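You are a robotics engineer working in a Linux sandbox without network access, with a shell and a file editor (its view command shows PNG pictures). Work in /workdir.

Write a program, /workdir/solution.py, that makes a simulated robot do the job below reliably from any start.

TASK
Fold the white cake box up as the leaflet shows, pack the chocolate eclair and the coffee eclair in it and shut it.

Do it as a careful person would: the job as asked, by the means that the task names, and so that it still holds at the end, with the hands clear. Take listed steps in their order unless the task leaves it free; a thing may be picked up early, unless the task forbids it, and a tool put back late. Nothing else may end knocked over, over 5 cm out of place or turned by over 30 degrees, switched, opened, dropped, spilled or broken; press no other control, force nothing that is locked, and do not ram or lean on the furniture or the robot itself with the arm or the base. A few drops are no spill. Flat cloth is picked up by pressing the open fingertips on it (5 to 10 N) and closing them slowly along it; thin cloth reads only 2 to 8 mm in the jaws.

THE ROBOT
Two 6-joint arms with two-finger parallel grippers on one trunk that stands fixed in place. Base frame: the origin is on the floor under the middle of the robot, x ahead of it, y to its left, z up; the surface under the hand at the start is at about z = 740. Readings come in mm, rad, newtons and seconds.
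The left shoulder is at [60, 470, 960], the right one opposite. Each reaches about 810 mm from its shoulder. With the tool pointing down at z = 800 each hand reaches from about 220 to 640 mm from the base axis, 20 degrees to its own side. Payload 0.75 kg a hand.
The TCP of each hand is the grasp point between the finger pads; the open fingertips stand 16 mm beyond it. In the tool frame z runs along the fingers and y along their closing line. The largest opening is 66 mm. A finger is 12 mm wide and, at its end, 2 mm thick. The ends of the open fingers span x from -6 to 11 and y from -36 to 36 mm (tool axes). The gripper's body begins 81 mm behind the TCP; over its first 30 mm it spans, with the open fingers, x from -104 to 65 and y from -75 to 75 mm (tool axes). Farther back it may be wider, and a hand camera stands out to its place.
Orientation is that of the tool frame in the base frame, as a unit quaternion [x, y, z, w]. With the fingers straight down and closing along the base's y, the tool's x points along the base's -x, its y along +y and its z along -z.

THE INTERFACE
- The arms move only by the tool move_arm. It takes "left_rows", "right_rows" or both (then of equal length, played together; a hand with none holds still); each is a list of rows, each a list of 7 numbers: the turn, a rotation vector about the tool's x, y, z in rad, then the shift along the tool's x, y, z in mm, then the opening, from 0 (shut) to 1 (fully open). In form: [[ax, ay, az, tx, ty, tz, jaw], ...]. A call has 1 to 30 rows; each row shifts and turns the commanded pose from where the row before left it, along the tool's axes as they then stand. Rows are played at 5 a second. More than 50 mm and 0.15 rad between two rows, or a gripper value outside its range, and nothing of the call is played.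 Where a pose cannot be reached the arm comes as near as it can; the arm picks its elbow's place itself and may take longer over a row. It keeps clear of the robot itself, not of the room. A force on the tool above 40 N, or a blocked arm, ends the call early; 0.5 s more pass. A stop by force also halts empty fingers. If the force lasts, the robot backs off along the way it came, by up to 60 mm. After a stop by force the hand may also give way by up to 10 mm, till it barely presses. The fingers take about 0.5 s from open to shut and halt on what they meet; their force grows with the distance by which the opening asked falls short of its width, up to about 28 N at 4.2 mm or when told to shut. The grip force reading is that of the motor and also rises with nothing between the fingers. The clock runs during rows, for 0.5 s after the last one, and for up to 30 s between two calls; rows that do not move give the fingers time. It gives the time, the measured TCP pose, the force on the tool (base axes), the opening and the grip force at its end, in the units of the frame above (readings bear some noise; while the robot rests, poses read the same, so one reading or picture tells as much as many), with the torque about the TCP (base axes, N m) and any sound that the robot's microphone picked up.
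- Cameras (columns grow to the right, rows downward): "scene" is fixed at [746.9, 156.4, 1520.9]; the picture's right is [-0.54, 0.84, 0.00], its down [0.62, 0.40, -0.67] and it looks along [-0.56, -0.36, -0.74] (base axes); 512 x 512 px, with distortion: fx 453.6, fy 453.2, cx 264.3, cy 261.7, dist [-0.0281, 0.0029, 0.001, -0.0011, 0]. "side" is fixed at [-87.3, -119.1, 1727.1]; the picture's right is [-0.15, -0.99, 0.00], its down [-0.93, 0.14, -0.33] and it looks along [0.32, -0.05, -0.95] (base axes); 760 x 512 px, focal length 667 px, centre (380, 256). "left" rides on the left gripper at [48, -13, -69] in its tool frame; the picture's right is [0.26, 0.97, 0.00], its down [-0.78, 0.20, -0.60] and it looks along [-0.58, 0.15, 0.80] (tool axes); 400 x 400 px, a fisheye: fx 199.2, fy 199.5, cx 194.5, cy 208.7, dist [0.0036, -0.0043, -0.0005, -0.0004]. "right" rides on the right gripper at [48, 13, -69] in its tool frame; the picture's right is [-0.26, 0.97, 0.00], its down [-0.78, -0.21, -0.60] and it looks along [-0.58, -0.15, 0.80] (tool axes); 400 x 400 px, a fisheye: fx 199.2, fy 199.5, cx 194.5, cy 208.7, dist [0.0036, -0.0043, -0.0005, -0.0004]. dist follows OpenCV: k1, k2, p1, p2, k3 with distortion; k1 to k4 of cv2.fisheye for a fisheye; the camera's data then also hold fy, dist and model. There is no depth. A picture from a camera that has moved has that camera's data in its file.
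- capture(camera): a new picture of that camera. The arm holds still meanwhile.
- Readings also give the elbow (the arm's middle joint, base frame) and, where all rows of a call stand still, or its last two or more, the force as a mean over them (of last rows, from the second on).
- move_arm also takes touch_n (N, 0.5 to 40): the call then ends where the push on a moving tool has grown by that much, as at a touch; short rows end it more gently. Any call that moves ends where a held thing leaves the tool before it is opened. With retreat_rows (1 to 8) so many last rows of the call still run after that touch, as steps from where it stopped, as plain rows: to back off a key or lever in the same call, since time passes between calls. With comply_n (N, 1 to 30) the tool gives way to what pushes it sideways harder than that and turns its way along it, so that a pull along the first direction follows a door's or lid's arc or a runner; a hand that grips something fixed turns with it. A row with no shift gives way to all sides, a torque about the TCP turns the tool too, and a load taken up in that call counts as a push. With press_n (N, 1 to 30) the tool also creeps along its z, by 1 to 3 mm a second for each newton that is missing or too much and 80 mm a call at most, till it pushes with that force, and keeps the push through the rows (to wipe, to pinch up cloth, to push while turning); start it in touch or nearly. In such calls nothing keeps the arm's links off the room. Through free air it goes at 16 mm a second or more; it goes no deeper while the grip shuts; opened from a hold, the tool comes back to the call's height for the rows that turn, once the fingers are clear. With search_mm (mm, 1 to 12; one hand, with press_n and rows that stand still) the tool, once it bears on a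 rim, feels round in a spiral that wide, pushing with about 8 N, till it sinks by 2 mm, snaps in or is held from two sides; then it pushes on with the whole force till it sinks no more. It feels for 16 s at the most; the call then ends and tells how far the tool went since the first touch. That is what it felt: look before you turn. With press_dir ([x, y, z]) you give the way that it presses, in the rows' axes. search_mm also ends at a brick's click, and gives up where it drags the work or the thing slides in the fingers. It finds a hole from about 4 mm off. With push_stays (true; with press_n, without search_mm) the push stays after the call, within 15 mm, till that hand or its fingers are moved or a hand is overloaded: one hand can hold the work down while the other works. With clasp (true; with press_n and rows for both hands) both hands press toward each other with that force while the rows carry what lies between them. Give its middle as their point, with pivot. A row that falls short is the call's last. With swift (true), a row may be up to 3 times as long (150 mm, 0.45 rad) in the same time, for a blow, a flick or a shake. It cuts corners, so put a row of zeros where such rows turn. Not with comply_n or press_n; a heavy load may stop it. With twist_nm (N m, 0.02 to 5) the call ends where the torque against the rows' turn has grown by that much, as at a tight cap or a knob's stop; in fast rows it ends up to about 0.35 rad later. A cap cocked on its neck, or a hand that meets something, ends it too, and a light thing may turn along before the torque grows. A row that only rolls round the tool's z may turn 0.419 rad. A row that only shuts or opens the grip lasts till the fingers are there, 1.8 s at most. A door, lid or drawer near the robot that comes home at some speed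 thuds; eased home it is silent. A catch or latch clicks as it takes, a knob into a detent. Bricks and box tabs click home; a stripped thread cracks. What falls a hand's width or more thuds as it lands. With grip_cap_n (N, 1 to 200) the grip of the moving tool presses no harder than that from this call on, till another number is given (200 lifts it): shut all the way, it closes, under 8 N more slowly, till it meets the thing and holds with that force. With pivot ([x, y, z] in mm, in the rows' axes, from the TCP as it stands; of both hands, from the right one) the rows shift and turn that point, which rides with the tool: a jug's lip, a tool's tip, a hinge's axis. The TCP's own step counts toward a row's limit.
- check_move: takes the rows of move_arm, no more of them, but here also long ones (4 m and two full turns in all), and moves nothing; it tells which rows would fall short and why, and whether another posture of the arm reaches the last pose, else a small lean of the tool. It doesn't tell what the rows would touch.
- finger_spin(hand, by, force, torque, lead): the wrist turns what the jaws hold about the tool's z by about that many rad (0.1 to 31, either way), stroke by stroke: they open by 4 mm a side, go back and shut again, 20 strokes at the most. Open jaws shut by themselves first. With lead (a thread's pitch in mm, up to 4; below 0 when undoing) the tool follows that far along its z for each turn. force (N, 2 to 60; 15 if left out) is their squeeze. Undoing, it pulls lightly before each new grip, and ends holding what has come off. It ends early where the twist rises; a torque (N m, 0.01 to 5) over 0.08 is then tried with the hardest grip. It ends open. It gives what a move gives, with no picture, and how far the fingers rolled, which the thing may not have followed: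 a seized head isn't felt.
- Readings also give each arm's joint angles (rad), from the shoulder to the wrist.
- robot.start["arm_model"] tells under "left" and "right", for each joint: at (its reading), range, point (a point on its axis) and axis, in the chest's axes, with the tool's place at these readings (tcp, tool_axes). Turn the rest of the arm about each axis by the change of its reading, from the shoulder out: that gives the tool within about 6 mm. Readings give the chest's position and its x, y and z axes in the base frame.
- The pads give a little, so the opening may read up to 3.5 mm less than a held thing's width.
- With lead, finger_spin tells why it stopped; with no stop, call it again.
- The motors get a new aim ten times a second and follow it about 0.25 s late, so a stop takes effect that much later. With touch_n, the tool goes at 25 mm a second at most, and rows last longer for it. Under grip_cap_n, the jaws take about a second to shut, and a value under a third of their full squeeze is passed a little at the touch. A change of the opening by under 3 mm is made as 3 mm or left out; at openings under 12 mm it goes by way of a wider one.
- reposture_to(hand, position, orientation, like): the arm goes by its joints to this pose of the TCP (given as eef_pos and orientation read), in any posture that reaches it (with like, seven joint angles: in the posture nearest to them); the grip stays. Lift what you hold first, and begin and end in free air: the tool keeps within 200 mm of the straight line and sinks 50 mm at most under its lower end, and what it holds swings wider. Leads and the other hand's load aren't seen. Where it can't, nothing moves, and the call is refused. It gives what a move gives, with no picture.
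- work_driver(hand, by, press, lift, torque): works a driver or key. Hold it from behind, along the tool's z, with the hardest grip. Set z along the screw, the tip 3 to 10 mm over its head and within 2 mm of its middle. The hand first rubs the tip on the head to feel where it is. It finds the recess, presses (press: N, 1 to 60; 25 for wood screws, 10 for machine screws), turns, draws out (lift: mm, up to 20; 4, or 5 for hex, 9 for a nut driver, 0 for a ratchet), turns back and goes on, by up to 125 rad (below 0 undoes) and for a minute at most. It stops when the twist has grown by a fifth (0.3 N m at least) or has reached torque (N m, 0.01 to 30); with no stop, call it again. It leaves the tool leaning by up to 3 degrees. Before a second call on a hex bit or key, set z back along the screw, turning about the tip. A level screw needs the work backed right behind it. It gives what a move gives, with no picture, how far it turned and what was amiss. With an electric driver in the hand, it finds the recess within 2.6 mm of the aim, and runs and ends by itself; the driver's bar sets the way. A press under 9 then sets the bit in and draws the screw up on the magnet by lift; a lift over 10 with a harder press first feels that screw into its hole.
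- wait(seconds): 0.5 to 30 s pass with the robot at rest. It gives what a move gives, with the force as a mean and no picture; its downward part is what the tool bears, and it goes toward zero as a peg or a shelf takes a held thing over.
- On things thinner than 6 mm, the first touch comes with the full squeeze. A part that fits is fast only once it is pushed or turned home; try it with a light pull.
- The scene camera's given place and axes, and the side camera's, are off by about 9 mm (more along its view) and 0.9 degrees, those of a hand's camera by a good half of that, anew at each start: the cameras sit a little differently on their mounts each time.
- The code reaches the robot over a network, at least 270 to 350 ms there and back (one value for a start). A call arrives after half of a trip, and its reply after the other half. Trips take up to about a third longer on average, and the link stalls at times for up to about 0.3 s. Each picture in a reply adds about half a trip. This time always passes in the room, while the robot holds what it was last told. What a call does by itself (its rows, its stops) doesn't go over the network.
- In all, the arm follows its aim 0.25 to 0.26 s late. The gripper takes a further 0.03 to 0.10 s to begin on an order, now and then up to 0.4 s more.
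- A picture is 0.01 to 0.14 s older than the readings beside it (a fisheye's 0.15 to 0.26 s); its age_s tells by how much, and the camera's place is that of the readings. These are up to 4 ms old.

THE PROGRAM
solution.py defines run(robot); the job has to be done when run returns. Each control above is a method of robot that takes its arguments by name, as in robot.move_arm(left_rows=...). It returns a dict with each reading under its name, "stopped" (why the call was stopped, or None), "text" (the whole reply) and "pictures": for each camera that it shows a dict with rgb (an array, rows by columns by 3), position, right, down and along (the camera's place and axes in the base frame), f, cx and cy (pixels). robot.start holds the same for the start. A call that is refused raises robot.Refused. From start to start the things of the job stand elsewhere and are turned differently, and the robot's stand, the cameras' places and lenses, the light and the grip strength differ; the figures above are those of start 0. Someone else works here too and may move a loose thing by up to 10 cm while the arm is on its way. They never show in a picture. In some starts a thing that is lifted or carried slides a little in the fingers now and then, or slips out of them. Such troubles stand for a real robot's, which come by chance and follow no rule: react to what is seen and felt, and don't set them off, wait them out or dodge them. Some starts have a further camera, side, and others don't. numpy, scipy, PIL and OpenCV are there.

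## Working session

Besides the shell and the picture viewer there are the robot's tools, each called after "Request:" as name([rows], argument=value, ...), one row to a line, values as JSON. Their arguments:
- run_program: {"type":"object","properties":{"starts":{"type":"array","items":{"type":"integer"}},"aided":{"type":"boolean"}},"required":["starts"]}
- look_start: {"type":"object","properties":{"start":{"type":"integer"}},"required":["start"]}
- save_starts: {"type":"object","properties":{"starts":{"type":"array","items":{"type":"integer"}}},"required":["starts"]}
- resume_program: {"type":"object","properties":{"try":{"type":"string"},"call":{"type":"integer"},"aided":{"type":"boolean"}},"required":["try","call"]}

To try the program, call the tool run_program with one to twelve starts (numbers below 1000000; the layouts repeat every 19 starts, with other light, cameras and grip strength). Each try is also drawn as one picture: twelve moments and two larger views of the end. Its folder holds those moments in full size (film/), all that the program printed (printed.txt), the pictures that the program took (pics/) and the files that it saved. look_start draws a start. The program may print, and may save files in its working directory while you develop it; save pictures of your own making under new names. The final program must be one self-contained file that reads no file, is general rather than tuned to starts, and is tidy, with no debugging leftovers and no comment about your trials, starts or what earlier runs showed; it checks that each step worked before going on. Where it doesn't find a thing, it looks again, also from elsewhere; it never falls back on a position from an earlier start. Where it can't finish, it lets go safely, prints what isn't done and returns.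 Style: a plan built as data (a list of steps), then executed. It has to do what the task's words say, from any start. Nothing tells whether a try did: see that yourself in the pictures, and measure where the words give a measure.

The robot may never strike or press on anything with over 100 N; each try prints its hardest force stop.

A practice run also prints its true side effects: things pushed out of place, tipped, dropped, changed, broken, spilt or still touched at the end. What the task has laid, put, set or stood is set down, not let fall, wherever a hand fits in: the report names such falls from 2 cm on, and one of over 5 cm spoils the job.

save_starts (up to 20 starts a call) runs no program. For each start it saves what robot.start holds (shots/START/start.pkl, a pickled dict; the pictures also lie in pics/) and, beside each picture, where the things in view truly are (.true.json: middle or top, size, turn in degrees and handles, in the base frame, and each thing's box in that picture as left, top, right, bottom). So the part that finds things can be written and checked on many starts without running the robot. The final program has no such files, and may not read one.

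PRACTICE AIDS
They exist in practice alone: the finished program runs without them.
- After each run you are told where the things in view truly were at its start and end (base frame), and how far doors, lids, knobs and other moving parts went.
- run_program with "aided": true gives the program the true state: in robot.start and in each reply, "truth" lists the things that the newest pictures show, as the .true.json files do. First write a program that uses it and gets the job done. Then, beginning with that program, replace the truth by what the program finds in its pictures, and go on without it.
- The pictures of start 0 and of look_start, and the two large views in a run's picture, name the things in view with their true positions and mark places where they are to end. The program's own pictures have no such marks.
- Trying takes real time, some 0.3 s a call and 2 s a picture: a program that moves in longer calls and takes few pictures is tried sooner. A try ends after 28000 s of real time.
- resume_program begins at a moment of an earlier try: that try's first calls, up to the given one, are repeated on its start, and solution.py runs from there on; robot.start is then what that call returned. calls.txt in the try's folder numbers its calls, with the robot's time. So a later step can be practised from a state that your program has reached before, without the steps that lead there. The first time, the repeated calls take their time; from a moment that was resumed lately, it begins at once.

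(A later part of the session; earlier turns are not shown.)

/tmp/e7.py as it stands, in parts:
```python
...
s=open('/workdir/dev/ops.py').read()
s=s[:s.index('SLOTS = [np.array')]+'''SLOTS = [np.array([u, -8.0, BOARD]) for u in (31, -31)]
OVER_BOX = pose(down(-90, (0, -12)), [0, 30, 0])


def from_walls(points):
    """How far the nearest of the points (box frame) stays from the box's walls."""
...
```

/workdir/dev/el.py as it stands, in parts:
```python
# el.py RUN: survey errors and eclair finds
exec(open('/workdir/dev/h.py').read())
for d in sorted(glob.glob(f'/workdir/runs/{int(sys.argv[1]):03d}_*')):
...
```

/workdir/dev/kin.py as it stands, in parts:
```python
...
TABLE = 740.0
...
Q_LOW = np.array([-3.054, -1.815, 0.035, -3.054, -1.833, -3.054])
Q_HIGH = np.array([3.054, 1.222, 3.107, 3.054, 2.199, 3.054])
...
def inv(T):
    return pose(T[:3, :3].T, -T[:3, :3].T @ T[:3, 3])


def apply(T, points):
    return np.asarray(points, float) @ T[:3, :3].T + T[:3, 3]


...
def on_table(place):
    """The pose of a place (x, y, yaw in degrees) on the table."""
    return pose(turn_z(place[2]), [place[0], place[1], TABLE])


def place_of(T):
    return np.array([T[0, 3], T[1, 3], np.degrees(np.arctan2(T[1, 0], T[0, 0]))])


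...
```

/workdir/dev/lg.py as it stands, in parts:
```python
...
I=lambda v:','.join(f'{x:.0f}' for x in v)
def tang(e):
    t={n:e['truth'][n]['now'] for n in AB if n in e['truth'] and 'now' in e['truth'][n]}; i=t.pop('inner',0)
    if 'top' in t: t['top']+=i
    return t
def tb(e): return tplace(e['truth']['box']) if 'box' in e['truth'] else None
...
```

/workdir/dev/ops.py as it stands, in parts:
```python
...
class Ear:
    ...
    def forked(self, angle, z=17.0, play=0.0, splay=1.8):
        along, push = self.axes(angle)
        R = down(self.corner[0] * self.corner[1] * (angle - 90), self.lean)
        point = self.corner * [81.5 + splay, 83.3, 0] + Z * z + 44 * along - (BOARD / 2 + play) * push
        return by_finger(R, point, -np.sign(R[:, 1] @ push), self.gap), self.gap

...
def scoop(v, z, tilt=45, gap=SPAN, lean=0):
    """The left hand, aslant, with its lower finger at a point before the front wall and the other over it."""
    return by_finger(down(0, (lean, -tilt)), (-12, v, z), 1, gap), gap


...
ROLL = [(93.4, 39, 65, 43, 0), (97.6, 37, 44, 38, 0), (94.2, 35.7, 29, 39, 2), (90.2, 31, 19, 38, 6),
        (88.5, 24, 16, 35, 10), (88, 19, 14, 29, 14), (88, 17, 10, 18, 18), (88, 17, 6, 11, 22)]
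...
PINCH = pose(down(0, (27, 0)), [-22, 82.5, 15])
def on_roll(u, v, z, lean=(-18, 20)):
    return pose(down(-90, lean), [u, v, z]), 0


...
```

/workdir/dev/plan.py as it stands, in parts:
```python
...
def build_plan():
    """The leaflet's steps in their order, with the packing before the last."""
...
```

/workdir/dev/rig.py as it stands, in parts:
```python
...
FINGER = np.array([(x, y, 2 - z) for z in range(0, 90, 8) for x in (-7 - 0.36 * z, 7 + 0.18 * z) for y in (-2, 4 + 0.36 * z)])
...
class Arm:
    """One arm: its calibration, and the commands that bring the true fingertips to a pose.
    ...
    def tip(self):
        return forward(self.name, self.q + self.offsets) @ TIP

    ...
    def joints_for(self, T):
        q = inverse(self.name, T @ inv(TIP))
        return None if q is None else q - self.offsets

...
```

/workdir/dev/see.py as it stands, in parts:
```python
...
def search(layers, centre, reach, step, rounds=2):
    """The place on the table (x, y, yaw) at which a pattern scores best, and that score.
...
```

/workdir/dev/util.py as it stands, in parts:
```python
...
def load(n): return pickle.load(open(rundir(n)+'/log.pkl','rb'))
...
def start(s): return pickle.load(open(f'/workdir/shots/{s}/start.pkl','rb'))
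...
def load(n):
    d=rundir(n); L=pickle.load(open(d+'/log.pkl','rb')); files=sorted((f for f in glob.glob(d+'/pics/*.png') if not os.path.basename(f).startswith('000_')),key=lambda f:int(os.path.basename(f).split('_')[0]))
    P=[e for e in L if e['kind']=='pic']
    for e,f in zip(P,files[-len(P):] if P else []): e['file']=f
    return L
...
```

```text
truly, parts that move: white cake box right side turns from 90 (shut) to 0 (open) degrees: 0 at the start, 0 to 135.6 on the way, 89.1 at the end; white cake box right front ear turns from 90 (shut) to 0 (open) degrees: -0 at the start, -2.4 to 121.7 on the way, 89.6 at the end; white cake box front wall turns from 90 (shut) to 0 (open) degrees: -0 at the start, -0.2 to 95.8 on the way, 89.4 at the end; white cake box wall top turns from 90 (shut) to 0 (open) degrees: -0 at the start, -0.7 to 85.7 on the way, 83.3 at the end; white cake box inner wall turns from 90 (shut) to 0 (open) degrees: 0 at the start, -0.3 to 127.1 on the way, 95.8 at the end; white cake box right back ear turns from 90 (shut) to 0 (open) degrees: 0 at the start, -2.4 to 153.3 on the way, 90.1 at the end; white cake box back wall turns from 90 (shut) to 0 (open) degrees: -0 at the start, -1.5 to 90.7 on the way, 87.9 at the end; white cake box left side turns from 90 (shut) to 0 (open) degrees: 0 at the start, 0 to 136.9 on the way, 89.1 at the end
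pack the first eclair: the eclair is no longer where it was seen
The box is folded, packed and shut.

start 129: the program ran to its end; ended at 2129 s after 961 calls; force stops 5, the hardest at 47 N; side effects: none; picture: runs/077_start129/film.png
truly, at the start (base frame, mm): white cake box middle [467.0, -165.0, 741.0], turned 172.0 degrees; chocolate eclair middle [382.0, 147.0, 756.0], turned 2.0 degrees; white cake box inside top [467.0, -167.0, 743.0], turned 172.0 degrees; coffee eclair middle [458.0, 149.0, 756.0], turned 2.0 degrees; white cake box right back ear middle [347.0, -260.0, 741.0], turned to 0.0 degrees (shut 90.0, open 0.0); white cake box right side middle [362.0, -150.0, 741.0], turned to 0.0 degrees (shut 90.0, open 0.0); white cake box back wall middle [451.0, -275.0, 741.0], turned to -0.0 degrees (shut 90.0, open 0.0); white cake box right lid wing middle [341.0, -370.0, 741.0], turned to 0.0 degrees (shut 90.0, open 0.0); white cake box right front ear middle [378.0, -39.0, 741.0], turned to -0.0 degrees (shut 90.0, open 0.0); white cake box lid middle [437.0, -380.0, 741.0], turned to 0.0 degrees (shut 90.0, open 0.0); white cake box front wall middle [483.0, -55.0, 741.0], turned to -0.0 degrees (shut 90.0, open 0.0); white cake box left back ear middle [556.0, -290.0, 741.0], turned to 0.0 degrees (shut 90.0, open 0.0); white cake box left side middle [572.0, -180.0, 741.0], turned to 0.0 degrees (shut 90.0, open 0.0); white cake box wall top middle [487.0, -27.0, 741.0], turned to -0.0 degrees (shut 90.0, open 0.0); white cake box inner wall middle [491.0, 0.0, 741.0], turned to 0.0 degrees (shut 90.0, open 0.0); white cake box left lid wing middle [531.0, -397.0, 741.0], turned to 0.0 degrees (shut 90.0, open 0.0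)
truly, at the end (base frame, mm): white cake box middle [364.0, -93.0, 741.0], turned -161.0 degrees; chocolate eclair middle [396.0, -89.0, 755.0], turned 19.0 degrees; white cake box inside top [365.0, -95.0, 743.0], turned -161.0 degrees; coffee eclair middle [337.0, -110.0, 755.0], turned 18.0 degrees; white cake box right back ear middle [339.0, -189.0, 766.0], turned to 90.9 degrees (shut 90.0, open 0.0); white cake box back wall middle [392.0, -176.0, 766.0], turned to 87.9 degrees (shut 90.0, open 0.0); white cake box right lid wing middle [294.0, -120.0, 773.0], turned to 95.0 degrees (shut 90.0, open 0.0); white cake box right side middle [286.0, -119.0, 766.0], turned to 89.0 degrees (shut 90.0, open 0.0); white cake box left back ear middle [442.0, -152.0, 766.0], turned to 93.9 degrees (shut 90.0, open 0.0); white cake box lid middle [366.0, -99.0, 792.0], turned to 90.8 degrees (shut 90.0, open 0.0); small baking tray middle [420.0, 148.0, 745.0], turned 2.0 degrees
truly, parts that move: white cake box right back ear turns from 90 (shut) to 0 (open) degrees: 0 at the start, -5.3 to 154 on the way, 90.9 at the end; white cake box right side turns from 90 (shut) to 0 (open) degrees: 0 at the start, 0 to 137.1 on the way, 89 at the end; white cake box back wall turns from 90 (shut) to 0 (open) degrees: -0 at the start, -0.7 to 90.7 on the way, 87.9 at the end; white cake box right lid wing turns from 90 (shut) to 0 (open) degrees: 0 at the start, 0 to 159.6 on the way, 95 at the end; white cake box right front ear turns from 90 (shut) to 0 (open) degrees: -0 at the start, -5.4 to 113.9 on the way, 89.6 at the end; white cake box lid turns from 90 (shut) to 0 (open) degrees: 0 at the start, -0.7 to 90.8 on the way, 90.8 at the end; white cake box front wall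 turns from 90 (shut) to 0 (open) degrees: -0 at the start, -0.2 to 93.5 on the way, 89.4 at the end; white cake box left back ear turns from 90 (shut) to 0 (open) degrees: 0 at the start, -3.2 to 160.5 on the way, 93.9 at the end
roll the inner wall into its slots: stopped in row 6 (left hand): the force on the tool passed its limit at 40 N (the readings are from after the stop); the commanded pose is now the measured one
The box is folded, packed and shut.

start 130: the program ran to its end; ended at 2199 s after 985 calls; force stops 4, the hardest at 48 N; side effects: none; picture: runs/077_start130/film.png
truly, at the start (base frame, mm): white cake box middle [436.0, -211.0, 741.0], turned -176.0 degrees; chocolate eclair middle [534.0, 268.0, 756.0], turned -172.0 degrees; white cake box inside top [436.0, -213.0, 743.0], turned -176.0 degrees; coffee eclair middle [459.0, 257.0, 756.0], turned -172.0 degrees; white cake box right side middle [330.0, -218.0, 741.0], turned to 0.0 degrees (shut 90.0, open 0.0); white cake box back wall middle [443.0, -322.0, 741.0], turned to -0.0 degrees (shut 90.0, open 0.0); white cake box right back ear middle [337.0, -328.0, 741.0], turned to 0.0 degrees (shut 90.0, open 0.0); white cake box front wall middle [429.0, -100.0, 741.0], turned to -0.0 degrees (shut 90.0, open 0.0); white cake box left side middle [542.0, -204.0, 741.0], turned to 0.0 degrees (shut 90.0, open 0.0); white cake box right front ear middle [323.0, -105.0, 741.0], turned to -0.0 degrees (shut 90.0, open 0.0); white cake box wall top middle [427.0, -72.0, 741.0], turned to -0.0 degrees (shut 90.0, open 0.0); white cake box left back ear middle [548.0, -315.0, 741.0], turned to 0.0 degrees (shut 90.0, open 0.0); white cake box inner wall middle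 [425.0, -45.0, 741.0], turned to 0.0 degrees (shut 90.0, open 0.0); white cake box left front ear middle [535.0, -92.0, 741.0], turned to -0.0 degrees (shut 90.0, open 0.0); white cake box lid middle [449.0, -428.0, 741.0], turned to 0.0 degrees (shut 90.0, open 0.0); white cake box right lid wing middle [354.0, -437.0, 741.0], turned to 0.0 degrees (shut 90.0, open 0.0)
truly, at the end (base frame, mm): white cake box middle [344.0, -82.0, 741.0], turned -170.0 degrees; chocolate eclair middle [375.0, -84.0, 755.0], turned -169.0 degrees; white cake box inside top [344.0, -83.0, 743.0], turned -170.0 degrees; coffee eclair middle [314.0, -92.0, 755.0], turned 11.0 degrees; white cake box right back ear middle [305.0, -173.0, 766.0], turned to 89.4 degrees (shut 90.0, open 0.0); white cake box back wall middle [359.0, -168.0, 766.0], turned to 87.2 degrees (shut 90.0, open 0.0); small baking tray middle [498.0, 262.0, 745.0], turned -172.0 degrees; white cake box left back ear middle [412.0, -154.0, 766.0], turned to 89.4 degrees (shut 90.0, open 0.0); white cake box right lid wing middle [270.0, -98.0, 775.0], turned to 95.8 degrees (shut 90.0, open 0.0); white cake box lid middle [345.0, -89.0, 794.0], turned to 90.2 degrees (shut 90.0, open 0.0); white cake box right side middle [263.0, -96.0, 766.0], turned to 88.9 degrees (shut 90.0, open 0.0)
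truly, parts that move: white cake box right side turns from 90 (shut) to 0 (open) degrees: 0 at the start, 0 to 139 on the way, 88.9 at the end; white cake box back wall turns from 90 (shut) to 0 (open) degrees: -0 at the start, -0.7 to 90.7 on the way, 87.2 at the end; white cake box right back ear turns from 90 (shut) to 0 (open) degrees: 0 at the start, -9.2 to 161.3 on the way, 89.4 at the end; white cake box front wall turns from 90 (shut) to 0 (open) degrees: -0 at the start, -0.4 to 94.9 on the way, 89.5 at the end; white cake box left side turns from 90 (shut) to 0 (open) degrees: 0 at the start, 0 to 138.1 on the way, 88.9 at the end; white cake box right front ear turns from 90 (shut) to 0 (open) degrees: -0 at the start, -9.2 to 117.5 on the way, 89.6 at the end; white cake box wall top turns from 90 (shut) to 0 (open) degrees: -0 at the start, -0 to 85.2 on the way, 82.4 at the end; white cake box left back ear turns from 90 (shut) to 0 (open) degrees: 0 at the start, -7.3 to 155.4 on the way, 89.4 at the end
roll the inner wall into its slots: stopped in row 7 (left hand): the force on the tool passed its limit at 40 N (the readings are from after the stop); the commanded pose is now the measured one
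The box is folded, packed and shut.

start 131: the program ran to its end; ended at 2395 s after 1062 calls; force stops 3, the hardest at 40 N; side effects: none; picture: runs/077_start131/film.png
truly, at the start (base frame, mm): white cake box middle [385.0, -240.0, 741.0], turned 167.0 degrees; chocolate eclair middle [431.0, 89.0, 756.0], turned 75.0 degrees; white cake box inside top [385.0, -242.0, 743.0], turned 167.0 degrees; coffee eclair middle [450.0, 163.0, 756.0], turned 75.0 degrees; cake box leaflet middle [650.0, -300.0, 873.0], turned -91.0 degrees; white cake box left side middle [489.0, -265.0, 741.0], turned to 0.0 degrees (shut 90.0, open 0.0); white cake box left back ear middle [463.0, -372.0, 741.0], turned to 0.0 degrees (shut 90.0, open 0.0); white cake box back wall middle [360.0, -348.0, 741.0], turned to -0.0 degrees (shut 90.0, open 0.0); white cake box left front ear middle [515.0, -155.0, 741.0], turned to -0.0 degrees (shut 90.0, open 0.0); white cake box left lid wing middle [428.0, -477.0, 741.0], turned to 0.0 degrees (shut 90.0, open 0.0); small baking tray middle [440.0, 126.0, 745.0], turned 75.0 degrees; white cake box inner wall middle [424.0, -78.0, 741.0], turned to 0.0 degrees (shut 90.0, open 0.0); white cake box front wall middle [411.0, -132.0, 741.0], turned to -0.0 degrees (shut 90.0, open 0.0); white cake box lid middle [335.0, -451.0, 741.0], turned to 0.0 degrees (shut 90.0, open 0.0); white cake box right front ear middle [308.0, -106.0, 741.0], turned to -0.0 degrees (shut 90.0, open 0.0); white cake box wall top middle [418.0, -105.0, 741.0], turned to -0.0 degrees (shut 90.0, open 0.0)
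truly, at the end (base frame, mm): white cake box middle [363.0, -124.0, 741.0], turned -173.0 degrees; chocolate eclair middle [336.0, -143.0, 755.0], turned 9.0 degrees; white cake box inside top [363.0, -126.0, 743.0], turned -173.0 degrees; coffee eclair middle [303.0, -138.0, 758.0], turned -171.0 degrees; white cake box lid flap middle [392.0, -355.0, 910.0], turned to 52.8 degrees (shut 90.0, open 0.0); white cake box right lid wing middle [311.0, -302.0, 846.0], turned to 98.0 degrees (shut 90.0, open 0.0); white cake box lid middle [386.0, -304.0, 831.0], turned to 9.7 degrees (shut 90.0, open 0.0); white cake box left lid wing middle [462.0, -282.0, 846.0], turned to 86.5 degrees (shut 90.0, open 0.0); white cake box right back ear middle [319.0, -212.0, 767.0], turned to 93.0 degrees (shut 90.0, open 0.0); white cake box back wall middle [376.0, -229.0, 756.0], turned to 37.3 degrees (shut 90.0, open 0.0); white cake box left back ear middle [427.0, -198.0, 767.0], turned to 93.3 degrees (shut 90.0, open 0.0); white cake box right side middle [282.0, -134.0, 766.0], turned to 88.8 degrees (shut 90.0, open 0.0); cake box leaflet middle [656.0, -299.0, 873.0], turned -90.0 degrees
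truly, parts that move: white cake box left side turns from 90 (shut) to 0 (open) degrees: 0 at the start, 0 to 139.2 on the way, 88.8 at the end; white cake box left back ear turns from 90 (shut) to 0 (open) degrees: 0 at the start, -9.5 to 158.3 on the way, 93.3 at the end; white cake box back wall turns from 90 (shut) to 0 (open) degrees: -0 at the start, -1.1 to 90.7 on the way, 37.3 at the end; white cake box left front ear turns from 90 (shut) to 0 (open) degrees: -0 at the start, -9.6 to 131.8 on the way, 89.6 at the end; white cake box left lid wing turns from 90 (shut) to 0 (open) degrees: 0 at the start, 0 to 167.9 on the way, 86.5 at the end; white cake box inner wall turns from 90 (shut) to 0 (open) degrees: 0 at the start, -0.4 to 121 on the way, 96.2 at the end; white cake box front wall turns from 90 (shut) to 0 (open) degrees: -0 at the start, -0.2 to 91.9 on the way, 89.4 at the end; white cake box lid turns from 90 (shut) to 0 (open) degrees: 0 at the start, -1.5 to 27.6 on the way, 9.7 at the end
pack the second eclair: the box does not look as expected
pack the second eclair: the box does not look as expected
pack the second eclair: the box does not look as expected
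pack the second eclair: the box does not look as expected
Not done: pack the second eclair; shut the lid
```

```bash
cd /workdir/dev
python st.py 77
```

```text
120 2272s  |0@0: ok |1@47: 7 21 36 54s 82 |2@141: 18 33 53 81 |3@207: 78 |4@223: 80 |5@261: 81 |6@280: 64 |7@299: 1 2 3 2 15 28 45 67 |8@454: 22/66 |9@472: 89/179sss |10@528: 16 32 45 67 99 |11@620: 1 0s 0 8 11 20 35 59s 92 |12@774: 5 13 30 43 59 |13@870: 94/92 |14@890: 10/-1 12/-1 13/-0 |15@943: 41/-0 |16@959: ok |17@990: ok |18@1015: 88/93/87
121 2054s  |0@0: ok |1@60: 15 31 44 84 |2@136: 18 33 44 84 |3@211: 78 |4@229: 80 |5@277: 80 |6@298: 64 |7@337: 18 27 35 53 68 |8@442: 20/64 25/57 |9@482: 89/179sss |10@544: 15 31 43 67 99 |11@641: 18 33 46 66 96 |12@740: 19 34 61 |13@803: 94/92 |14@825: 12/-0 |15@844: 42/10 |16@861: ok |17@895: ok |18@924: 88/92/88
122 2055s  |0@0: ok |1@51: 13 29 42 83 |2@120: 18 33 57s 82 |3@190: 79 |4@207: 79 |5@245: 75 |6@263: 64 |7@282: 18 32 50 64 |8@367: 23/62 |9@385: 94/89ss(stopped in row 6 (left) |10@418: 17 34 46 67 101 |11@507: 1 1 17 33 58s 66 96 |12@617: 19 35 61 |13@688: 87/86 |14@708: 10/-1 12/-0 |15@745: 44/0 |16@761: no(the box does not look ) no(the box does not look ) no(the box does not look ) no(the box does not look ) no(the box does not look )
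123 2246s  |0@0: ok |1@55: 0 8 13 30 43 84 |2@166: 18 33 55s 83 |3@239: 80 |4@257: 81 |5@298: 78 |6@317: 65 |7@336: 6 10 21 31 43 67 |8@458: 22/64 |9@475: 89/179 |10@528: 0 18 34 45 67 98 |11@641: 1 18 34 57 66 99 |12@732: 18 34 62 |13@818: 93/94 |14@838: 10/-1 13/-0 |15@874: 42/10 |16@890: ok |17@922: nos(the jaws hold no eclai) ok |18@976: 88/92/88
124 2241s  |0@0: ok |1@50: 8 21 36 56s 82 |2@141: 18 33 56 83 |3@208: 81 |4@226: 81 |5@265: 76 |6@283: 64 |7@302: 12 23 33 54s 67 |8@404: 22/66 |9@422: 52/111s 89/179s |10@567: 14 31 43 67 99 |11@664: 0 10 22 36 59 94 |12@764: 10 26 40 65 |13@849: 93/94 |14@869: 11/-0 12/-1 |15@899: 43/10 |16@915: ok |17@946: ok |18@975: 88/93/87
125 2198s  |0@0: ok |1@50: 3 18 34 58s 82 |2@143: 17 32 56s 82 |3@211: 79 |4@229: 79 |5@267: 75 |6@285: 64 |7@304: 11 12 23 34 54 66 |8@425: 21/65 |9@443: 89/179 |10@508: 9 20 35 60s 99 |11@612: 0 0 1 4 19 34 58s 64 96 |12@753: 18 34 60 |13@823: 94/93 |14@843: 10/-1 13/-0 |15@876: 44/14 |16@892: ok |17@921: ok |18@946: 88/94/86
126 2422s  |0@0: ok |1@50: 8 20 35 56s 82 |2@169: 8 23 37 57s 83 |3@306: 81 |4@326: 80 |5@373: 76 |6@393: 65 |7@415: 6 16 26 41 67 |8@524: 21/66 |9@545: 88/136sss(stopped in row 2 (left) 91/117ss(stopped in row 3 (left) 89/179s |10@692: 15 31 43 67 99 |11@788: 0 18s 34 60s 94sss |12@890: 18 34 61 |13@972: 93/93 |14@994: 11/-0 13/-0 |15@1032: 43/11 |16@1049: ok |17@1086: no(the eclair is no longe) no(the eclair is no longe) no(the eclair is no longe) no(the eclair is no longe) no(the eclair is no longe)
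127 2257s  |0@0: ok |1@56: 8 20 36 59 81 |2@145: 18 33 55 82 |3@210: 79 |4@226: 79 |5@268: 78 |6@287: 67 |7@305: -0(out of the right hand') -0(out of the right hand') -0(out of the right hand') -0(out of the right hand') -0(out of the right hand') -0(out of the right hand') -0(out of the right hand') 9 15 26 41 55 66 |8@541: 22/60 |9@559: 89/179ss |10@617: 0 14s 31 43 67 100 |11@732: 18 34 61ss 95 |12@803: 20 35 62 |13@870: 93/92 |14@890: 11/-0 12/-0 |15@924: 43/12 |16@940: ok |17@971: ok |18@996: 87/90/89
128 2086s  |0@0: ok |1@55: 8 21 36 57 81 |2@131: 19 33 55s 80 |3@217: 79 |4@235: 81 |5@275: 77 |6@293: 64 |7@312: 18 31 45 64 |8@394: 23/63 26/54 |9@430: 54/87sss 89/179ss |10@588: 14 31 43 67 101 |11@664: 18 34 57 65 98 |12@737: 20 34 60 |13@808: 95/91 |14@828: 10/3 |15@844: 42/9 |16@860: no(the eclair is no longe) ok |17@910: ok |18@934: 88/91/88
129 2129s  |0@0: ok |1@62: 7 20 36 59s 81 |2@145: 18 34 57 81 |3@228: 79 |4@246: 81 |5@287: 75 |6@305: 65 |7@325: 18 32 49 64 |8@411: 22/62 26/56 |9@447: 92/92sss(stopped in row 6 (left) 89/179ss |10@552: 10 23 37 60 99 |11@650: 8 22 37 60s 95 |12@735: 18 35 62 |13@804: 95/91 |14@824: 11/-0 13/-1 |15@858: 42/5 |16@874: ok |17@902: ok |18@927: 88/91/89
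130 2199s  |0@0: ok |1@50: 11 24 38 58s 82 |2@134: 18 34 55s 82 |3@221: 79 |4@237: 79 |5@277: 77 |6@296: 64 |7@315: 14 28 41 60 |8@399: 23/55 |9@417: 91/100sss(stopped in row 7 (left) 89/179s |10@520: 14 31 43 67 99 |11@613: 0 18 33 45 66 96 |12@708: 0 0 17 33 45 59 |13@827: 92/95 |14@847: 11/-0 13/-0 |15@881: 42/7 |16@897: ok |17@926: ok |18@950: 87/90/89
131 2393s  |0@0: ok |1@57: 15 32 45 83 |2@120: 18 33 45 83 |3@204: 80 |4@220: 80 |5@261: 74 |6@278: 64 |7@296: 16 28 45 68 |8@382: 22/64 7/59s 22/59 |9@438: 89/179sss |10@495: 13 30 43 67 101 |11@572: 18 34 46 66 66 66 66 66 66 66 66 66 98 |12@758: 19 34 54 |13@815: 94/93 |14@835: 10/-1 12/-0 |15@872: 43/12 |16@892: ok |17@924: no(the box does not look ) no(the box does not look ) no(the box does not look ) no(the box does not look ) no
```

```bash
cd /workdir/dev; python lg.py 77.122 385 420; python lg.py 77.122 s 9 16
```

```text
385 act:2052 l -16,146,115 e-0,1,0 w66 F9,-7,-5    
385 attempt roll the inner wall into its slots 
386 roll_front:1594 l -16,164,74 e-0,-0,2 w66 F2,-1,4    
387 roll_front:1595 l -17,127,33 e-2,2,-1 w66 F-7,8,6    
388 settle:557 l -16,125,33 e-0,0,-0 w66 F-8,8,6    
389 roll_front:1597 l -15,98,28 e0,-0,-0 w66 F-8,9,5    
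390 roll_front:1598 l -13,96,37 e2,0,-2 w66 F0,-0,-9 fr=26   
391 roll_front:1598 l -14,91,46 e1,3,-5 w66 F-2,3,-8 fr=39   
392 roll_front:1598 l -14,83,61 e2,1,-1 w66 F3,-1,0 fs=78 ns=69 ffe=81 nfe=77 fr=61   
393 roll_front:1598 l -12,76,71 e3,-0,4 w66 F1,1,3 ffe=87 nfe=86 fr=81   
394 roll_front:1600 l -15,82,60 e0,1,1 w43 F3,-0,4    
395 roll_front:1600 l -16,81,57 e-1,-0,2 w40 F1,2,-8 fr=78 top=72   
396 roll_front:1600 l -17,79,57 e-1,-2,6 w38 F1,1,-2 nfe=89 fr=81 top=74 372,-139,-0  
397 roll_front:1600 l -17,78,58 e-1,-3,8 w37 F-7,11,3    
398 roll_front:1600 l -17,69,54 e0,-8,7 w38 F-8,8,10 ns=72 ffe=97 nfe=106 fr=92 top=76   
399 roll_front:1600 l -16,68,53 e0,-7,8 w38 F-7,7,10 ns=73 ffe=105 nfe=110 fr=93 top=79   
400 roll_front:1600 l -15,66,52 e1,-4,13 w38 F-10,15,19 fs=76 ns=76 ffe=120 nfe=116 fr=96 top=83   
401 roll_front:1600 l -15,66,51 e2,-4,14 w37 F-13,22,26 top=85   
402 roll_front:1600 l -15,65,52 e2,-4,23 w37 F0,1,2 r -6,0,6 e2,0,3 w51 F-1,-3,4 fs=78 ns=78 nfe=118 top=87   STOP  row 4 (left hand): the force on the tool passed i
403 roll_front:1600 l -14,66,52 e4,-4,23 w36 F6,-9,3 r -6,1,7 e3,-0,4 w51 F-1,-1,4 nfe=114 fr=94 top=89 373,-140,-0  STOP  row 6 (left hand): the force on the tool passed i
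403 blocked  stopped in row 6 (left hand): the force on the tool passed its limit at 40 N (the readings are from after the stop); the commanded pose is now the measured one
404 back_off:1149 l -13,65,52 e1,-0,-0 w48 F6,-9,1 ffe=90 nfe=90 fr=90   
405 back_off:1150 l -22,83,94 e1,2,-5 w66 F9,-17,-5 ffe=79 nfe=79 fr=53 top=66   
406 park:1125 l -24,82,109 e-1,2,-6 w66 F0,-0,-7    
407 anchor:488 l -24,82,109 e-0,-1,-1 w66 F9,-13,-0    
408 park:1125    
409 park:1125    
410 back_off:1149 r -2,0,7 e0,0,0 w63 F2,0,3  370,-139,-0  
411 back_off:1150 r -3,-22,49 e-0,-1,-3 w66 F8,7,-8    
412 park:1125 r -5,-23,127 e-2,-1,-3 w66 F1,2,-8    
413 anchor:488 r -5,-23,127 e-0,-0,-0 w66 F4,3,-0    
414 park:1125    
417 OBS ('left', 'right') [(192, 232), (197, 228), (201, 243)]  -6,-1,0 ffe:87/79 nfe:89/79 fr:86/53 top:180/66
418 act:2052    
418 attempt stand the lid's far wing up 
419 inspect:1087 r 83,-235,115 e0,-3,0 w66 F-9,-2,2    
[385] 902s 9.0 roll the inner wall into i | ns=79 ffe=119 nfe=114 fr=94 top=89 | 367,-141,-1  s2 ns:73/79 ffe:77/119 nfe:65/114 fr:35/94 top:68/89 stopped in row 6 (left hand): the force on the tool passed its limit a
[418] 971s 10.0 stand the lid's far wing u | ffe=79 nfe=79 fw=17 fr=53 top=65 | 363,-139,-1   nfe:85/79 fr:84/53 top:180/65 
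[439] 1012s 10.1 stand the lid's far wing u | fw=34 | 362,-138,-1   nfe:84/79 fr:83/53 top:180/65 
[452] 1045s 10.2 stand the lid's far wing u | fw=46 | 361,-137,-1   fr:83/52 top:180/65 
[466] 1080s 10.3 stand the lid's far wing u | fw=67 | 358,-139,-2   fr:82/52 top:180/65 
[478] 1112s 10.4 stand the lid's far wing u | fw=101 | 356,-139,-2   fr:82/52 top:181/65 OK
[507] 1178s 11.0 stand the lid's near wing  | fs=83 ffe=82 | 402,-189,1   ffe:77/82 fr:85/51 top:184/65 
[526] 1216s 11.1 stand the lid's near wing  |  | 405,-188,2   ffe:77/82 fr:84/51 top:185/65 
[542] 1247s 11.2 stand the lid's near wing  | nw=17 | 410,-187,3   fr:84/51 top:185/65 
[560] 1280s 11.3 stand the lid's near wing  | nw=33 | 411,-186,3   fr:84/51 top:185/65 
[574] 1310s 11.4 stand the lid's near wing  | nw=58 | 411,-187,3  s1 fr:83/51 top:185/65 
[589] 1343s 11.5 stand the lid's near wing  | nw=66 | 416,-188,4   fr:83/51 top:185/65 
[603] 1376s 11.6 stand the lid's near wing  | fw=87 nw=96 | 423,-187,4   nfe:74/78 fr:84/51 top:185/65 OK
[617] 1412s 12.0 stand the lid's flap up | fl=19 | 423,-183,4 e5  nfe:74/78 nw:102/96 fr:84/51 top:185/65 
[637] 1450s 12.1 stand the lid's flap up | fl=35 | 422,-182,5 e4  nfe:74/78 nw:102/96 fr:84/51 top:185/65 
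[652] 1482s 12.2 stand the lid's flap up | fl=61 | 424,-181,5 e3  nfe:74/78 nw:103/96 fr:84/51 top:185/65 OK
[688] 1560s 13.0 set the back ears square | fs=79 ns=75 ffe=79 nfe=71 fbe=87 nbe=86 fr=42 top=88 | 341,-116,12 e4  nfe:76/71 fr:81/42 top:190/88 OK
[708] 1608s 14.0 lift the lid off the table | bk=10 | 342,-116,13 e4  nfe:76/70 nbe:92/86 fr:81/42 top:187/88 
[728] 1647s 14.1 lift the lid off the table | bk=12 | 342,-115,13 e4  ns:79/75 nfe:76/70 nbe:92/86 fr:82/42 top:185/88 OK
[745] 1681s 15.0 raise the back wall | bk=44 | 342,-116,13 e3  nfe:75/70 fr:81/42 top:183/88 OK
[761] 1736s 16.0 pack the first eclair | ns=72 nfe=76 fr=56 top=68 bk=42 | 342,-117,13 e4  nfe:70/76 fr:78/56 top:187/68 the box does not look as expected
[817] 1870s 16.1 pack the first eclair | fs=82 ffe=81 nfe=74 fr=52 | 340,-101,6 e5  fw:98/88 nw:112/96 fr:30/52 top:105/66 lid:20/-1 the box does not look as expected
[860] 1964s 16.2 pack the first eclair | bk=40 | 340,-101,6   fw:98/88 nw:112/96 fr:30/52 top:105/66 lid:20/-1 the box does not look as expected
[876] 1998s 16.3 pack the first eclair |  | 340,-101,6   fw:98/88 nw:112/96 fr:30/52 top:105/66 lid:20/-1 the box does not look as expected
[892] 2034s 16.4 pack the first eclair |  | 340,-101,6   fw:98/88 nw:112/96 fr:30/52 top:105/66 lid:20/-1 the box does not look as expected
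```

```bash
cd /workdir/dev; cat > ro.py <<'E'
# ro.py RUN: compact course of every roll attempt
exec(open('/workdir/dev/lg.py').read().split("if __name__")[0])
for d in sorted(glob.glob(f'/workdir/runs/{int(sys.argv[1]):03d}_*'),key=lambda d:int(re.search(r'start(\d+)',d).group(1))):
    if len(sys.argv)>2 and d.split('start')[1] not in sys.argv[2:]: continue
    L=pickle.load(open(d+'/log.pkl','rb')); step=-1; out=''
    st=[e for e in L if e['kind']=='attempt']; dB=pickle.loads(st[-1]['state'])['mark']['dB']
    for e in L:
        if e['kind']=='attempt':
            step=e['step']
            if step==9: out=f"{d.split('start')[1]}@{e['n']} "; n=0
        if step!=9: continue
        if e['kind']=='move':
            fn=[s.split(':')[0] for s in e['stack']]; A=Arm('left');A.__dict__.update(e['arms']['left']); B=dB@on_table(tb(e)); T=inv(B)@A.tip(); t=e['truth']
            if 'roll_front' in fn and A.gap<60 and 'press_roll' not in fn and 'bear' not in fn and n<11 and e['arms']['right']['aim'][2,3]<TABLE+20:
                lo=T[:3,3]+T[:3,1]*A.width/2; n+=1
                if n==1: out+=f"dp{I(e['box']['place']-place_of(B))}"
                out+=f" [{lo[1]:.0f},{lo[2]:.0f} w{A.width:.0f} {t['front']['now']:.0f}/{t['top']['now']:.0f}/{t['inner']['now']:.0f}]"+('S' if e['r'].get('stopped') else '')
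            if 'press_roll' in fn and 'bear' in fn and e['arms']['right']['push'].any(): out+=f" P{t['front']['now']:.0f}/{t['top']['now']+t['inner']['now']:.0f}"
            out+='*'*sum(h.count('click') for h in re.findall('heard:.*',e['r'].get('text','')))
        if e['kind'] in('acted','blocked'): print(out,'=>',f"{tang(e)['front']:.0f}/{tang(e)['top']:.0f}",e.get('why','')[:50])
E
python ro.py 77
```

```text
120@472 dp-2,-1,0 [92,41 w44 85/17/45] [95,38 w41 79/18/48] [94,42 w38 82/19/51] [95,43 w38 82/19/52] [90,43 w39 88/20/56] [89,43 w39 91/20/58] [85,43 w38 96/24/58] [86,43 w38 95/26/58] [84,46 w35 94/30/56]S [84,44 w36 94/28/60] [84,44 w35 94/29/61] P90/181** P90/179 => 89/179 
121@482 dp-4,-1,0 [91,44 w42 84/3/54] [95,38 w40 78/5/70] [95,41 w40 81/5/70] [95,41 w40 82/5/70] [88,42 w38 90/5/72] [87,43 w38 93/6/74] [85,45 w37 96/12/71] [85,45 w37 96/14/71] [85,46 w37 94/10/77]S [84,45 w37 93/12/78] [88,44 w39 89/10/89]S P90/180** P90/180 => 89/179 
122@385 dp-4,-3,-0 [91,40 w43 82/0/60] [92,40 w40 78/2/70] [92,44 w38 81/3/72] [92,45 w37 81/3/72] [84,43 w38 92/3/73] [84,43 w38 93/4/75] [83,45 w38 96/9/74] [83,45 w37 96/12/72] [82,46 w37 95/8/79]S [83,47 w36 94/9/80]S => 94/89 stopped in row 6 (left hand): the force on the too
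123@475 dp-1,-0,-0 [93,42 w44 84/36/24] [95,38 w41 80/40/25] [95,41 w38 81/44/28] [96,41 w38 81/45/28] [91,41 w38 88/46/32] [89,41 w38 92/46/35] [90,43 w37 92/45/46] [90,42 w37 92/47/44] [87,43 w37 92/48/48] [87,43 w35 91/44/56] [88,44 w33 91/39/66] P90/180** P90/179 => 89/179 
124@422 dp-3,-0,-0 [93,41 w44 82/50/7] [96,39 w41 77/56/7] [95,40 w38 80/61/9] [95,40 w38 80/62/9] [92,40 w38 84/68/11] [91,40 w38 87/71/11] [92,30 w38 88/96/14] [91,30 w37 89/96/14] [89,29 w36 89/96/22] [87,23 w28 90/98/40]S [88,22 w28 90/98/43] P89/161 P89/163 P89/165 P89/168 P89/172 => 52/111 
124@510 dp-1,-0,0 [91,40 w43 84/49/53] [96,36 w40 76/49/53] [98,36 w37 73/49/53] [97,38 w38 76/49/53] [94,37 w37 80/49/53] [93,37 w37 81/49/53] [89,36 w37 90/49/56] [90,32 w37 86/56/61] [89,26 w34 88/58/72] [88,21 w28 89/68/78]S [89,20 w28 88/69/78]** P90/180 P90/179 => 89/179 
125@443 dp-2,-1,-0 [92,42 w43 84/50/7] [96,39 w40 78/54/7] [95,40 w38 80/60/9] [95,41 w37 80/61/9] [92,39 w38 85/68/10] [90,40 w38 88/70/11] [89,35 w38 91/85/13] [89,34 w38 91/86/14] [87,34 w37 91/83/19] [86,36 w35 91/77/30] [87,13 w22 89/97/63] P89/169** P90/180 P89/179 => 89/179 
126@545 dp-1,-1,0 [90,42 w43 87/21/40] [95,38 w40 80/24/42] [95,42 w37 82/26/46] [94,43 w38 82/26/46] [90,42 w38 88/26/51] [88,43 w38 92/26/54] [88,43 w37 92/26/64] [86,43 w37 92/29/63] [87,43 w37 92/32/61]S [87,41 w36 92/28/72] [87,29 w35 89/39/89]S => 88/136 stopped in row 2 (left hand): the held thing left 
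126@587 dp-1,2,0 [97,39 w43 79/25/51] [100,37 w40 73/25/51] [99,37 w40 75/28/58] [99,38 w37 76/28/60] [96,40 w37 80/29/62] [92,41 w37 85/29/63] [87,41 w37 92/29/66] [87,40 w37 92/30/66] [86,40 w36 92/28/72] [90,38 w39 87/33/77]S [87,39 w29 91/34/83]S => 91/117 stopped in row 3 (left hand): the held thing left 
126@630 dp-1,2,0 [96,40 w43 78/25/51] [97,37 w40 75/25/52] [100,38 w40 74/27/58] [99,40 w37 75/27/58] [95,40 w37 81/29/62] [92,41 w37 85/28/64] [88,40 w37 92/27/70] [88,40 w37 92/27/71] [87,41 w35 92/28/74]S [87,40 w35 92/28/75] [86,39 w33 91/22/86] P90/180** P90/180 => 89/179 
127@559 dp-2,1,0 [92,43 w43 86/19/40] [97,40 w40 80/22/45] [96,41 w40 83/22/48] [95,43 w37 82/23/50] [90,41 w38 90/23/54] [90,42 w38 92/24/57] [91,42 w38 92/25/66] [89,42 w40 92/29/63]S [90,38 w40 91/26/74] [89,32 w36 91/26/90] [89,28 w30 91/30/101] P90/180** P90/180 => 89/179 
128@430 dp-3,1,-0 [93,43 w43 84/0/53] [97,39 w40 78/2/70] [95,43 w38 82/2/70] [95,42 w38 82/3/71] [90,43 w39 90/3/72] [90,45 w38 92/6/72] [89,48 w37 93/6/76]S [85,45 w38 96/6/76] [84,45 w38 96/9/75] [84,48 w36 95/8/78]S [84,47 w36 95/8/79] P90/134 P90/150 P90/149 P90/146 P90/151 P90/148 => 54/87 
128@530 dp-2,1,-1 [94,40 w43 82/10/74] [98,35 w40 74/10/74] [99,38 w40 74/11/78] [98,39 w38 76/11/77] [94,41 w37 82/11/79] [91,41 w38 87/11/80] [88,41 w37 92/15/79] [88,42 w37 92/17/79] [87,41 w36 92/14/86]S [86,41 w36 92/14/88] [87,33 w36 90/15/104]S P90/180** P90/180 => 89/179 
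129@447 dp-2,-1,-0 [91,42 w43 83/0/56] [95,38 w40 78/2/70] [95,42 w40 81/2/70] [93,44 w37 82/2/71] [88,43 w38 90/3/72] [87,44 w38 92/4/74] [88,46 w39 93/13/70] [88,45 w39 92/8/79]S [86,44 w38 92/11/77] [86,44 w37 92/9/81]S [86,45 w37 92/10/82]S => 92/92 stopped in row 6 (left hand): the force on the too
129@486 dp-1,-1,-0 [92,40 w44 82/1/63] [96,38 w40 78/2/70] [96,39 w37 78/4/81] [95,39 w38 78/4/82] [92,40 w38 85/4/81] [89,41 w38 90/4/82] [85,44 w37 94/10/78] [85,44 w37 94/12/77] [85,44 w38 93/8/82]S [84,43 w37 93/10/83] [90,42 w47 90/7/87]S P90/180 P90/180** P90/180 => 89/179 
130@417 dp-3,-1,0 [92,42 w43 84/6/48] [95,38 w40 80/8/60] [94,43 w38 82/8/63] [95,43 w38 82/8/63] [88,42 w38 91/9/66] [89,44 w38 91/11/68] [87,47 w37 92/13/70]S [84,44 w38 95/13/73] [84,44 w38 95/15/72] [84,46 w35 94/15/75]S [83,45 w35 94/16/74] => 91/100 stopped in row 7 (left hand): the force on the too
130@459 dp-3,1,1 [92,40 w43 85/7/53] [95,38 w40 80/8/60] [95,38 w40 82/10/68] [95,39 w40 82/10/68] [94,37 w40 84/13/81] [92,38 w40 88/13/82] [89,40 w40 91/14/83] [88,37 w40 91/15/86] [88,29 w35 89/16/108]S [88,28 w35 89/16/110] [87,28 w30 90/18/114] P90/180** P90/180 => 89/179 
131@438 dp-4,-0,0 [93,41 w43 84/11/46] [97,39 w40 78/13/58] [96,42 w40 82/13/59] [95,44 w37 81/14/60] [90,44 w38 88/14/63] [89,44 w38 91/14/66] [88,47 w37 92/19/65] [87,44 w37 92/19/72] [86,45 w37 92/21/71]S [86,40 w35 91/17/88] [86,38 w32 91/15/99]S P90/180** P90/180 => 89/179 
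```

```bash
cd /workdir/dev; python lg.py 77.123 280 336 | cut -c1-150 | tail -42; python lg.py 77.123 458 475 | cut -c1-150
```

```text
296 hold:1137 r -2,-30,13 e-1,-1,0 w50 F1,1,5    
297 hold:1138 r -2,-31,4 e-1,-2,1 w50 F-1,-0,5    
298 hold:1140 r -3,-31,3 e-1,-1,-0 w50 F-4,-5,22    
298 attempt fold the far front ear in 
299 inspect:1087 l 79,143,119 e0,-0,-4 w25 F-10,10,3 r -2,-31,3 e-1,-1,0 w50 F-4,-3,23    
300 inspect:1087 l 74,128,112 e1,1,-3 w25 F-9,11,2    
302 OBS ('left',) [(216, 257)]  -1,2,-0 
303 fold_ear:1504 l 87,130,83 e1,2,-1 w25 F-11,11,4    
304 fold_ear:1505 l 88,129,56 e1,0,1 w25 F1,-2,4    
305 settle:557 l 88,129,54 e1,1,-2 w25 F1,-0,4    
306 settle:557 l 86,128,52 e-1,0,-4 w25 F3,-1,2    
307 fold_ear:1507 l 78,129,16 e-1,0,2 w25 F2,-2,4 ffe=2   
308 fold_ear:1508 l 38,79,24 e1,1,1 w25 F-8,15,4 fs=82 ffe=86   
309 fold_ear:1508 l 56,47,24 e-2,-1,0 w25 F-12,18,4 fs=78 ffe=131   
310 fold_ear:1509 l 57,47,25 e-2,-1,2 w25 F-8,10,4    
311 fold_ear:1510 l 38,94,23 e-1,-2,0 w25 F11,-15,-8 fs=84 ffe=78   
312 fold_ear:1511 l 37,95,80 e-2,-1,-1 w25 F1,-1,-8    
313 inspect:1087 l 39,96,114 e-0,1,-1 w25 F1,-1,-8    
314 inspect:1087 l 38,76,114 e-0,0,-1 w25 F-11,16,1    
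316 OBS ('left',) [(241, 269)]  -1,1,-0 
316 acted  
317 act:2052    
317 attempt fold the near front ear in 
318 inspect:1087 l -72,128,114 e1,-1,-1 w25 F6,-9,-7    
320 OBS ('left',) [(277, 381)]  -0,2,-0 
321 fold_ear:1504 l -88,132,88 e2,2,1 w25 F2,-1,5    
322 fold_ear:1505 l -88,131,59 e2,1,1 w25 F2,-2,6    
323 settle:557 l -90,130,57 e-1,0,-1 w25 F2,-2,4    
324 fold_ear:1507 l -80,130,17 e-3,-1,-0 w25 F-5,7,5    
325 fold_ear:1508 l -39,79,21 e-1,0,-3 w25 F-8,15,3 nfe=86   
326 fold_ear:1508 l -43,59,17 e17,11,-4 w25 F-6,18,4 nfe=114   
327 fold_ear:1509 l -42,58,17 e19,10,-5 w25 F-5,18,4 ns=81 353,-155,-2  
328 fold_ear:1510 l -43,94,21 e-2,-2,-2 w25 F7,-12,-7 ns=79 nfe=68   
329 fold_ear:1511 l -44,95,77 e-3,-1,-4 w25 F-0,0,-8 nfe=65   
330 inspect:1087 l -44,95,111 e-3,-1,-4 w25 F1,-1,-9    
331 inspect:1087 l -39,78,116 e1,1,1 w25 F-8,14,1    
333 OBS ('left',) [(281, 343)]  -2,1,-0 nbe:84/80
333 acted  
334 park:1122 r -3,-31,3 e-1,-1,-0 w50 F4,3,5    
335 park:1125 r -2,-28,117 e0,1,2 w50 F0,-0,-7    
336 park:1125    
336 attempt lift the inner wall's edge 
458 hold:1140 r -1,4,4 e-0,1,1 w51 F2,-1,26    
458 attempt lift the front wall off the table 
459 inspect:1087 l -9,161,114 e-2,1,-1 w35 F-10,8,3 r -2,4,4 e-0,1,1 w51 F1,-2,24  377,-122,-15  
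461 OBS ('left',) [(223, 351), (223, 351)]  -1,1,-1 
462 lift_front:1544 l -7,170,76 e1,-1,0 w35 F2,-1,4    
463 lift_front:1545 l -8,151,26 e-1,1,0 w35 F-9,6,5    
464 lift_front:1547 l -7,150,25 e0,-0,-0 w2 F-11,7,3    
465 lift_front:1549 l -8,145,37 e-0,0,-2 w2 F-10,8,-0 fr=13 top=64   
466 lift_front:1549 l -8,134,51 e-0,0,-2 w2 F-2,3,-1 fr=27 top=61   
467 lift_front:1549 l -7,121,61 e-0,2,-3 w2 F-15,18,-4 r -1,4,4 e-1,1,1 w51 F-2,-6,23 fs=82 ns=73 nfe=68 fr=42 top=58 376,-121,-15  
468 lift_front:1550 l -7,121,61 e-0,2,-3 w2 F-9,11,-2    
469 lift_front:1551 l -7,131,53 e-1,-2,2 w2 F15,-17,-7 nfe=65 fr=29 top=64   
470 lift_front:1552 l -7,128,108 e-0,-1,3 w34 F1,-1,-7 fr=22   
471 inspect:1087 l -7,128,119 e-0,-1,4 w34 F1,-1,-7    
472 inspect:1087 l -10,148,114 e1,1,-1 w66 F9,-3,-4    
474 OBS ('left',) [(272, 370)]  -1,-0,-0 
474 acted  
475 act:2052    
475 attempt roll the inner wall into its slots 
```

```bash
cd /workdir/dev; cat > /tmp/a.py <<'E'
exec(open('/workdir/dev/h.py').read())
for key in ('77.123','77.120','77.128'):
    L=load(key); step=0
    for e in L:
        if e['kind']=='attempt': step=e['step']
        if step==6 and e['kind']=='move' and any(s.startswith('fold_ear:1508') for s in e['stack']):
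            A=Arm('left');A.__dict__.update(e['arms']['left']); print(key,e['n'],np.degrees(A.q),np.degrees(A.joints_for(A.aim)-A.q),e['r']['left_ft_torque'],e['r']['text'][:150].replace('\n',' | '))
print(np.degrees(Q_LOW),np.degrees(Q_HIGH))
E
python /tmp/a.py; ls ../runs/077_start123 ../runs/077_start123/pics | head -20
```

```text
77.123 325 [60.8 48.7 75.7 24.6 31.5 42.4] [-0.1 -0.2 -0.1  0.4  0.2 -1. ] [-0.27, -0.14, 0.19] time_s: 717.6 | left_eef_pos: [314.2, -74.4, 769.4] | left_orientation: [0.001, 0.968, -0.251, 0.012] | left_wrist_force: [-7.8, 15.1, 3.0] | left_ft_torque: 
77.123 326 [62.8 51.8 69.6 20.5 33.1  6.4] [ 1.9 -0.2 -0.2  0.1 -0.1 -5.1] [-0.8, 0.38, 0.53] time_s: 721.9 | left_eef_pos: [308.5, -97.6, 768.3] | left_orientation: [0.344, 0.905, -0.229, 0.107] | left_wrist_force: [-5.4, 18.1, 4.5] | left_ft_torque: 
77.120 288 [59.  49.8 71.5 26.3 32.6 53.7] [ 0.1  0.2 -0.6  0.2  0.6  0.1] [-0.09, -0.23, 0.05] time_s: 637.6 | left_eef_pos: [336.9, -84.0, 782.1] | left_orientation: [-0.115, 0.955, -0.273, -0.013] | left_wrist_force: [-8.6, 14.2, 4.7] | left_ft_torque
77.120 289 [60.7 54.3 62.9 21.3 35.8 18.2] [ 2.1 -0.1 -0.6  0.5  0.3 -4.6] [-1.07, 0.25, 0.6] time_s: 641.9 | left_eef_pos: [336.6, -108.7, 779.6] | left_orientation: [0.233, 0.934, -0.255, 0.089] | left_wrist_force: [-9.2, 23.0, 3.1] | left_ft_torque:
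77.128 301 [58.6 49.9 72.2 25.5 36.1 48.3] [ 0.1 -0.  -0.4 -0.2 -0.5 -0.1] [-0.18, -0.09, 0.12] time_s: 651.5 | left_eef_pos: [330.4, -70.7, 772.9] | left_orientation: [-0.064, 0.967, -0.245, -0.02] | left_wrist_force: [-9.6, 15.2, 5.1] | left_ft_torque:
77.128 302 [60.5 53.9 64.5 21.4 38.7 13.4] [ 1.9 -0.  -0.9 -0.8 -0.5 -5.3] [-1.49, 0.02, 0.99] time_s: 655.7 | left_eef_pos: [327.1, -95.0, 769.9] | left_orientation: [0.275, 0.93, -0.231, 0.071] | left_wrist_force: [-12.4, 26.7, 6.0] | left_ft_torque: 
[-175. -104.    2. -175. -105. -175.] [175.  70. 178. 175. 126. 175.]
../runs/077_start123:
calls.txt
film
film.png
log.pkl
pics
printed.txt
solution.py

../runs/077_start123/pics:
000_left.json
000_left.png
000_right.json
000_right.png
000_scene.json
000_scene.png
000_side.json
000_side.png
007_scene.json
007_scene.png
```

```bash
cd /workdir/dev; cat > cl.py <<'E'
# clearance between the two hands
exec(open('/workdir/dev/h.py').read())
def boxpts(x0,x1,y,z0,z1): return np.array([(a,b,c) for a in np.linspace(x0,x1,max(2,int((x1-x0)/7))) for b in np.linspace(-y,y,max(2,int(y/3.5))) for c in np.linspace(z0,z1,max(2,int((z1-z0)/7)))])
PARTS={'rail':boxpts(-28,28,75,-127,-97),'backcam':boxpts(-108,-28,24,-140,-97),'cam':boxpts(28,65,28,-125,-82),'wrist':boxpts(-40,40,40,-230,-127)}
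def hand(T,gap):
    d={k:apply(T,v) for k,v in PARTS.items()}; d['finger']=np.concatenate([apply(T,(FINGER+Y*gap/2)*[1,s,1]) for s in (1,-1)]); return d
def clear(A,ga,B,gb):
    a,b=hand(A,ga),hand(B,gb); return min((cKDTree(q).query(p)[0].min(),m,n) for m,p in a.items() for n,q in b.items())
if __name__=='__main__':
    P=build_plan()
    for i in (3,4,5,6):
        ear=P[i].things[0]; print(ear.name,[(a,)+tuple(int(x) if not isinstance(x,str) else x for x in clear(*ear.forked(a),P[i].holder[1],50)) for a in (90,105,115,125,135)])
    H=P[9].holder[1]
    print([tuple(int(x) if not isinstance(x,str) else x for x in clear(*scoop(*k),H,50)) for k in ROLL], clear(PINCH,8,H,50))
    print(clear(PINCH,8,*on_roll(60,80,54)),clear(PINCH,8,*on_roll(60,50,110)))
E
python cl.py
```

```text
far back ear [(90, 77, 'rail', 'cam'), (105, 64, 'rail', 'cam'), (115, 64, 'rail', 'cam'), (125, 62, 'cam', 'cam'), (135, 53, 'cam', 'cam')]
near back ear [(90, 77, 'rail', 'cam'), (105, 62, 'rail', 'cam'), (115, 58, 'rail', 'cam'), (125, 48, 'backcam', 'cam'), (135, 34, 'backcam', 'cam')]
far front ear [(90, 14, 'rail', 'backcam'), (105, 4, 'rail', 'backcam'), (115, 3, 'rail', 'backcam'), (125, 3, 'cam', 'backcam'), (135, 1, 'cam', 'backcam')]
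near front ear [(90, 13, 'rail', 'backcam'), (105, 8, 'finger', 'backcam'), (115, 6, 'backcam', 'backcam'), (125, 1, 'backcam', 'backcam'), (135, 0, 'backcam', 'backcam')]
[(50, 'finger', 'cam'), (51, 'finger', 'cam'), (36, 'finger', 'cam'), (22, 'finger', 'cam'), (14, 'rail', 'cam'), (10, 'rail', 'cam'), (6, 'rail', 'cam'), (4, 'rail', 'cam')] (np.float64(13.228823783726135), 'rail', 'cam')
(np.float64(2.0413506932826353), 'backcam', 'rail') (np.float64(26.32383243333036), 'backcam', 'finger')
```

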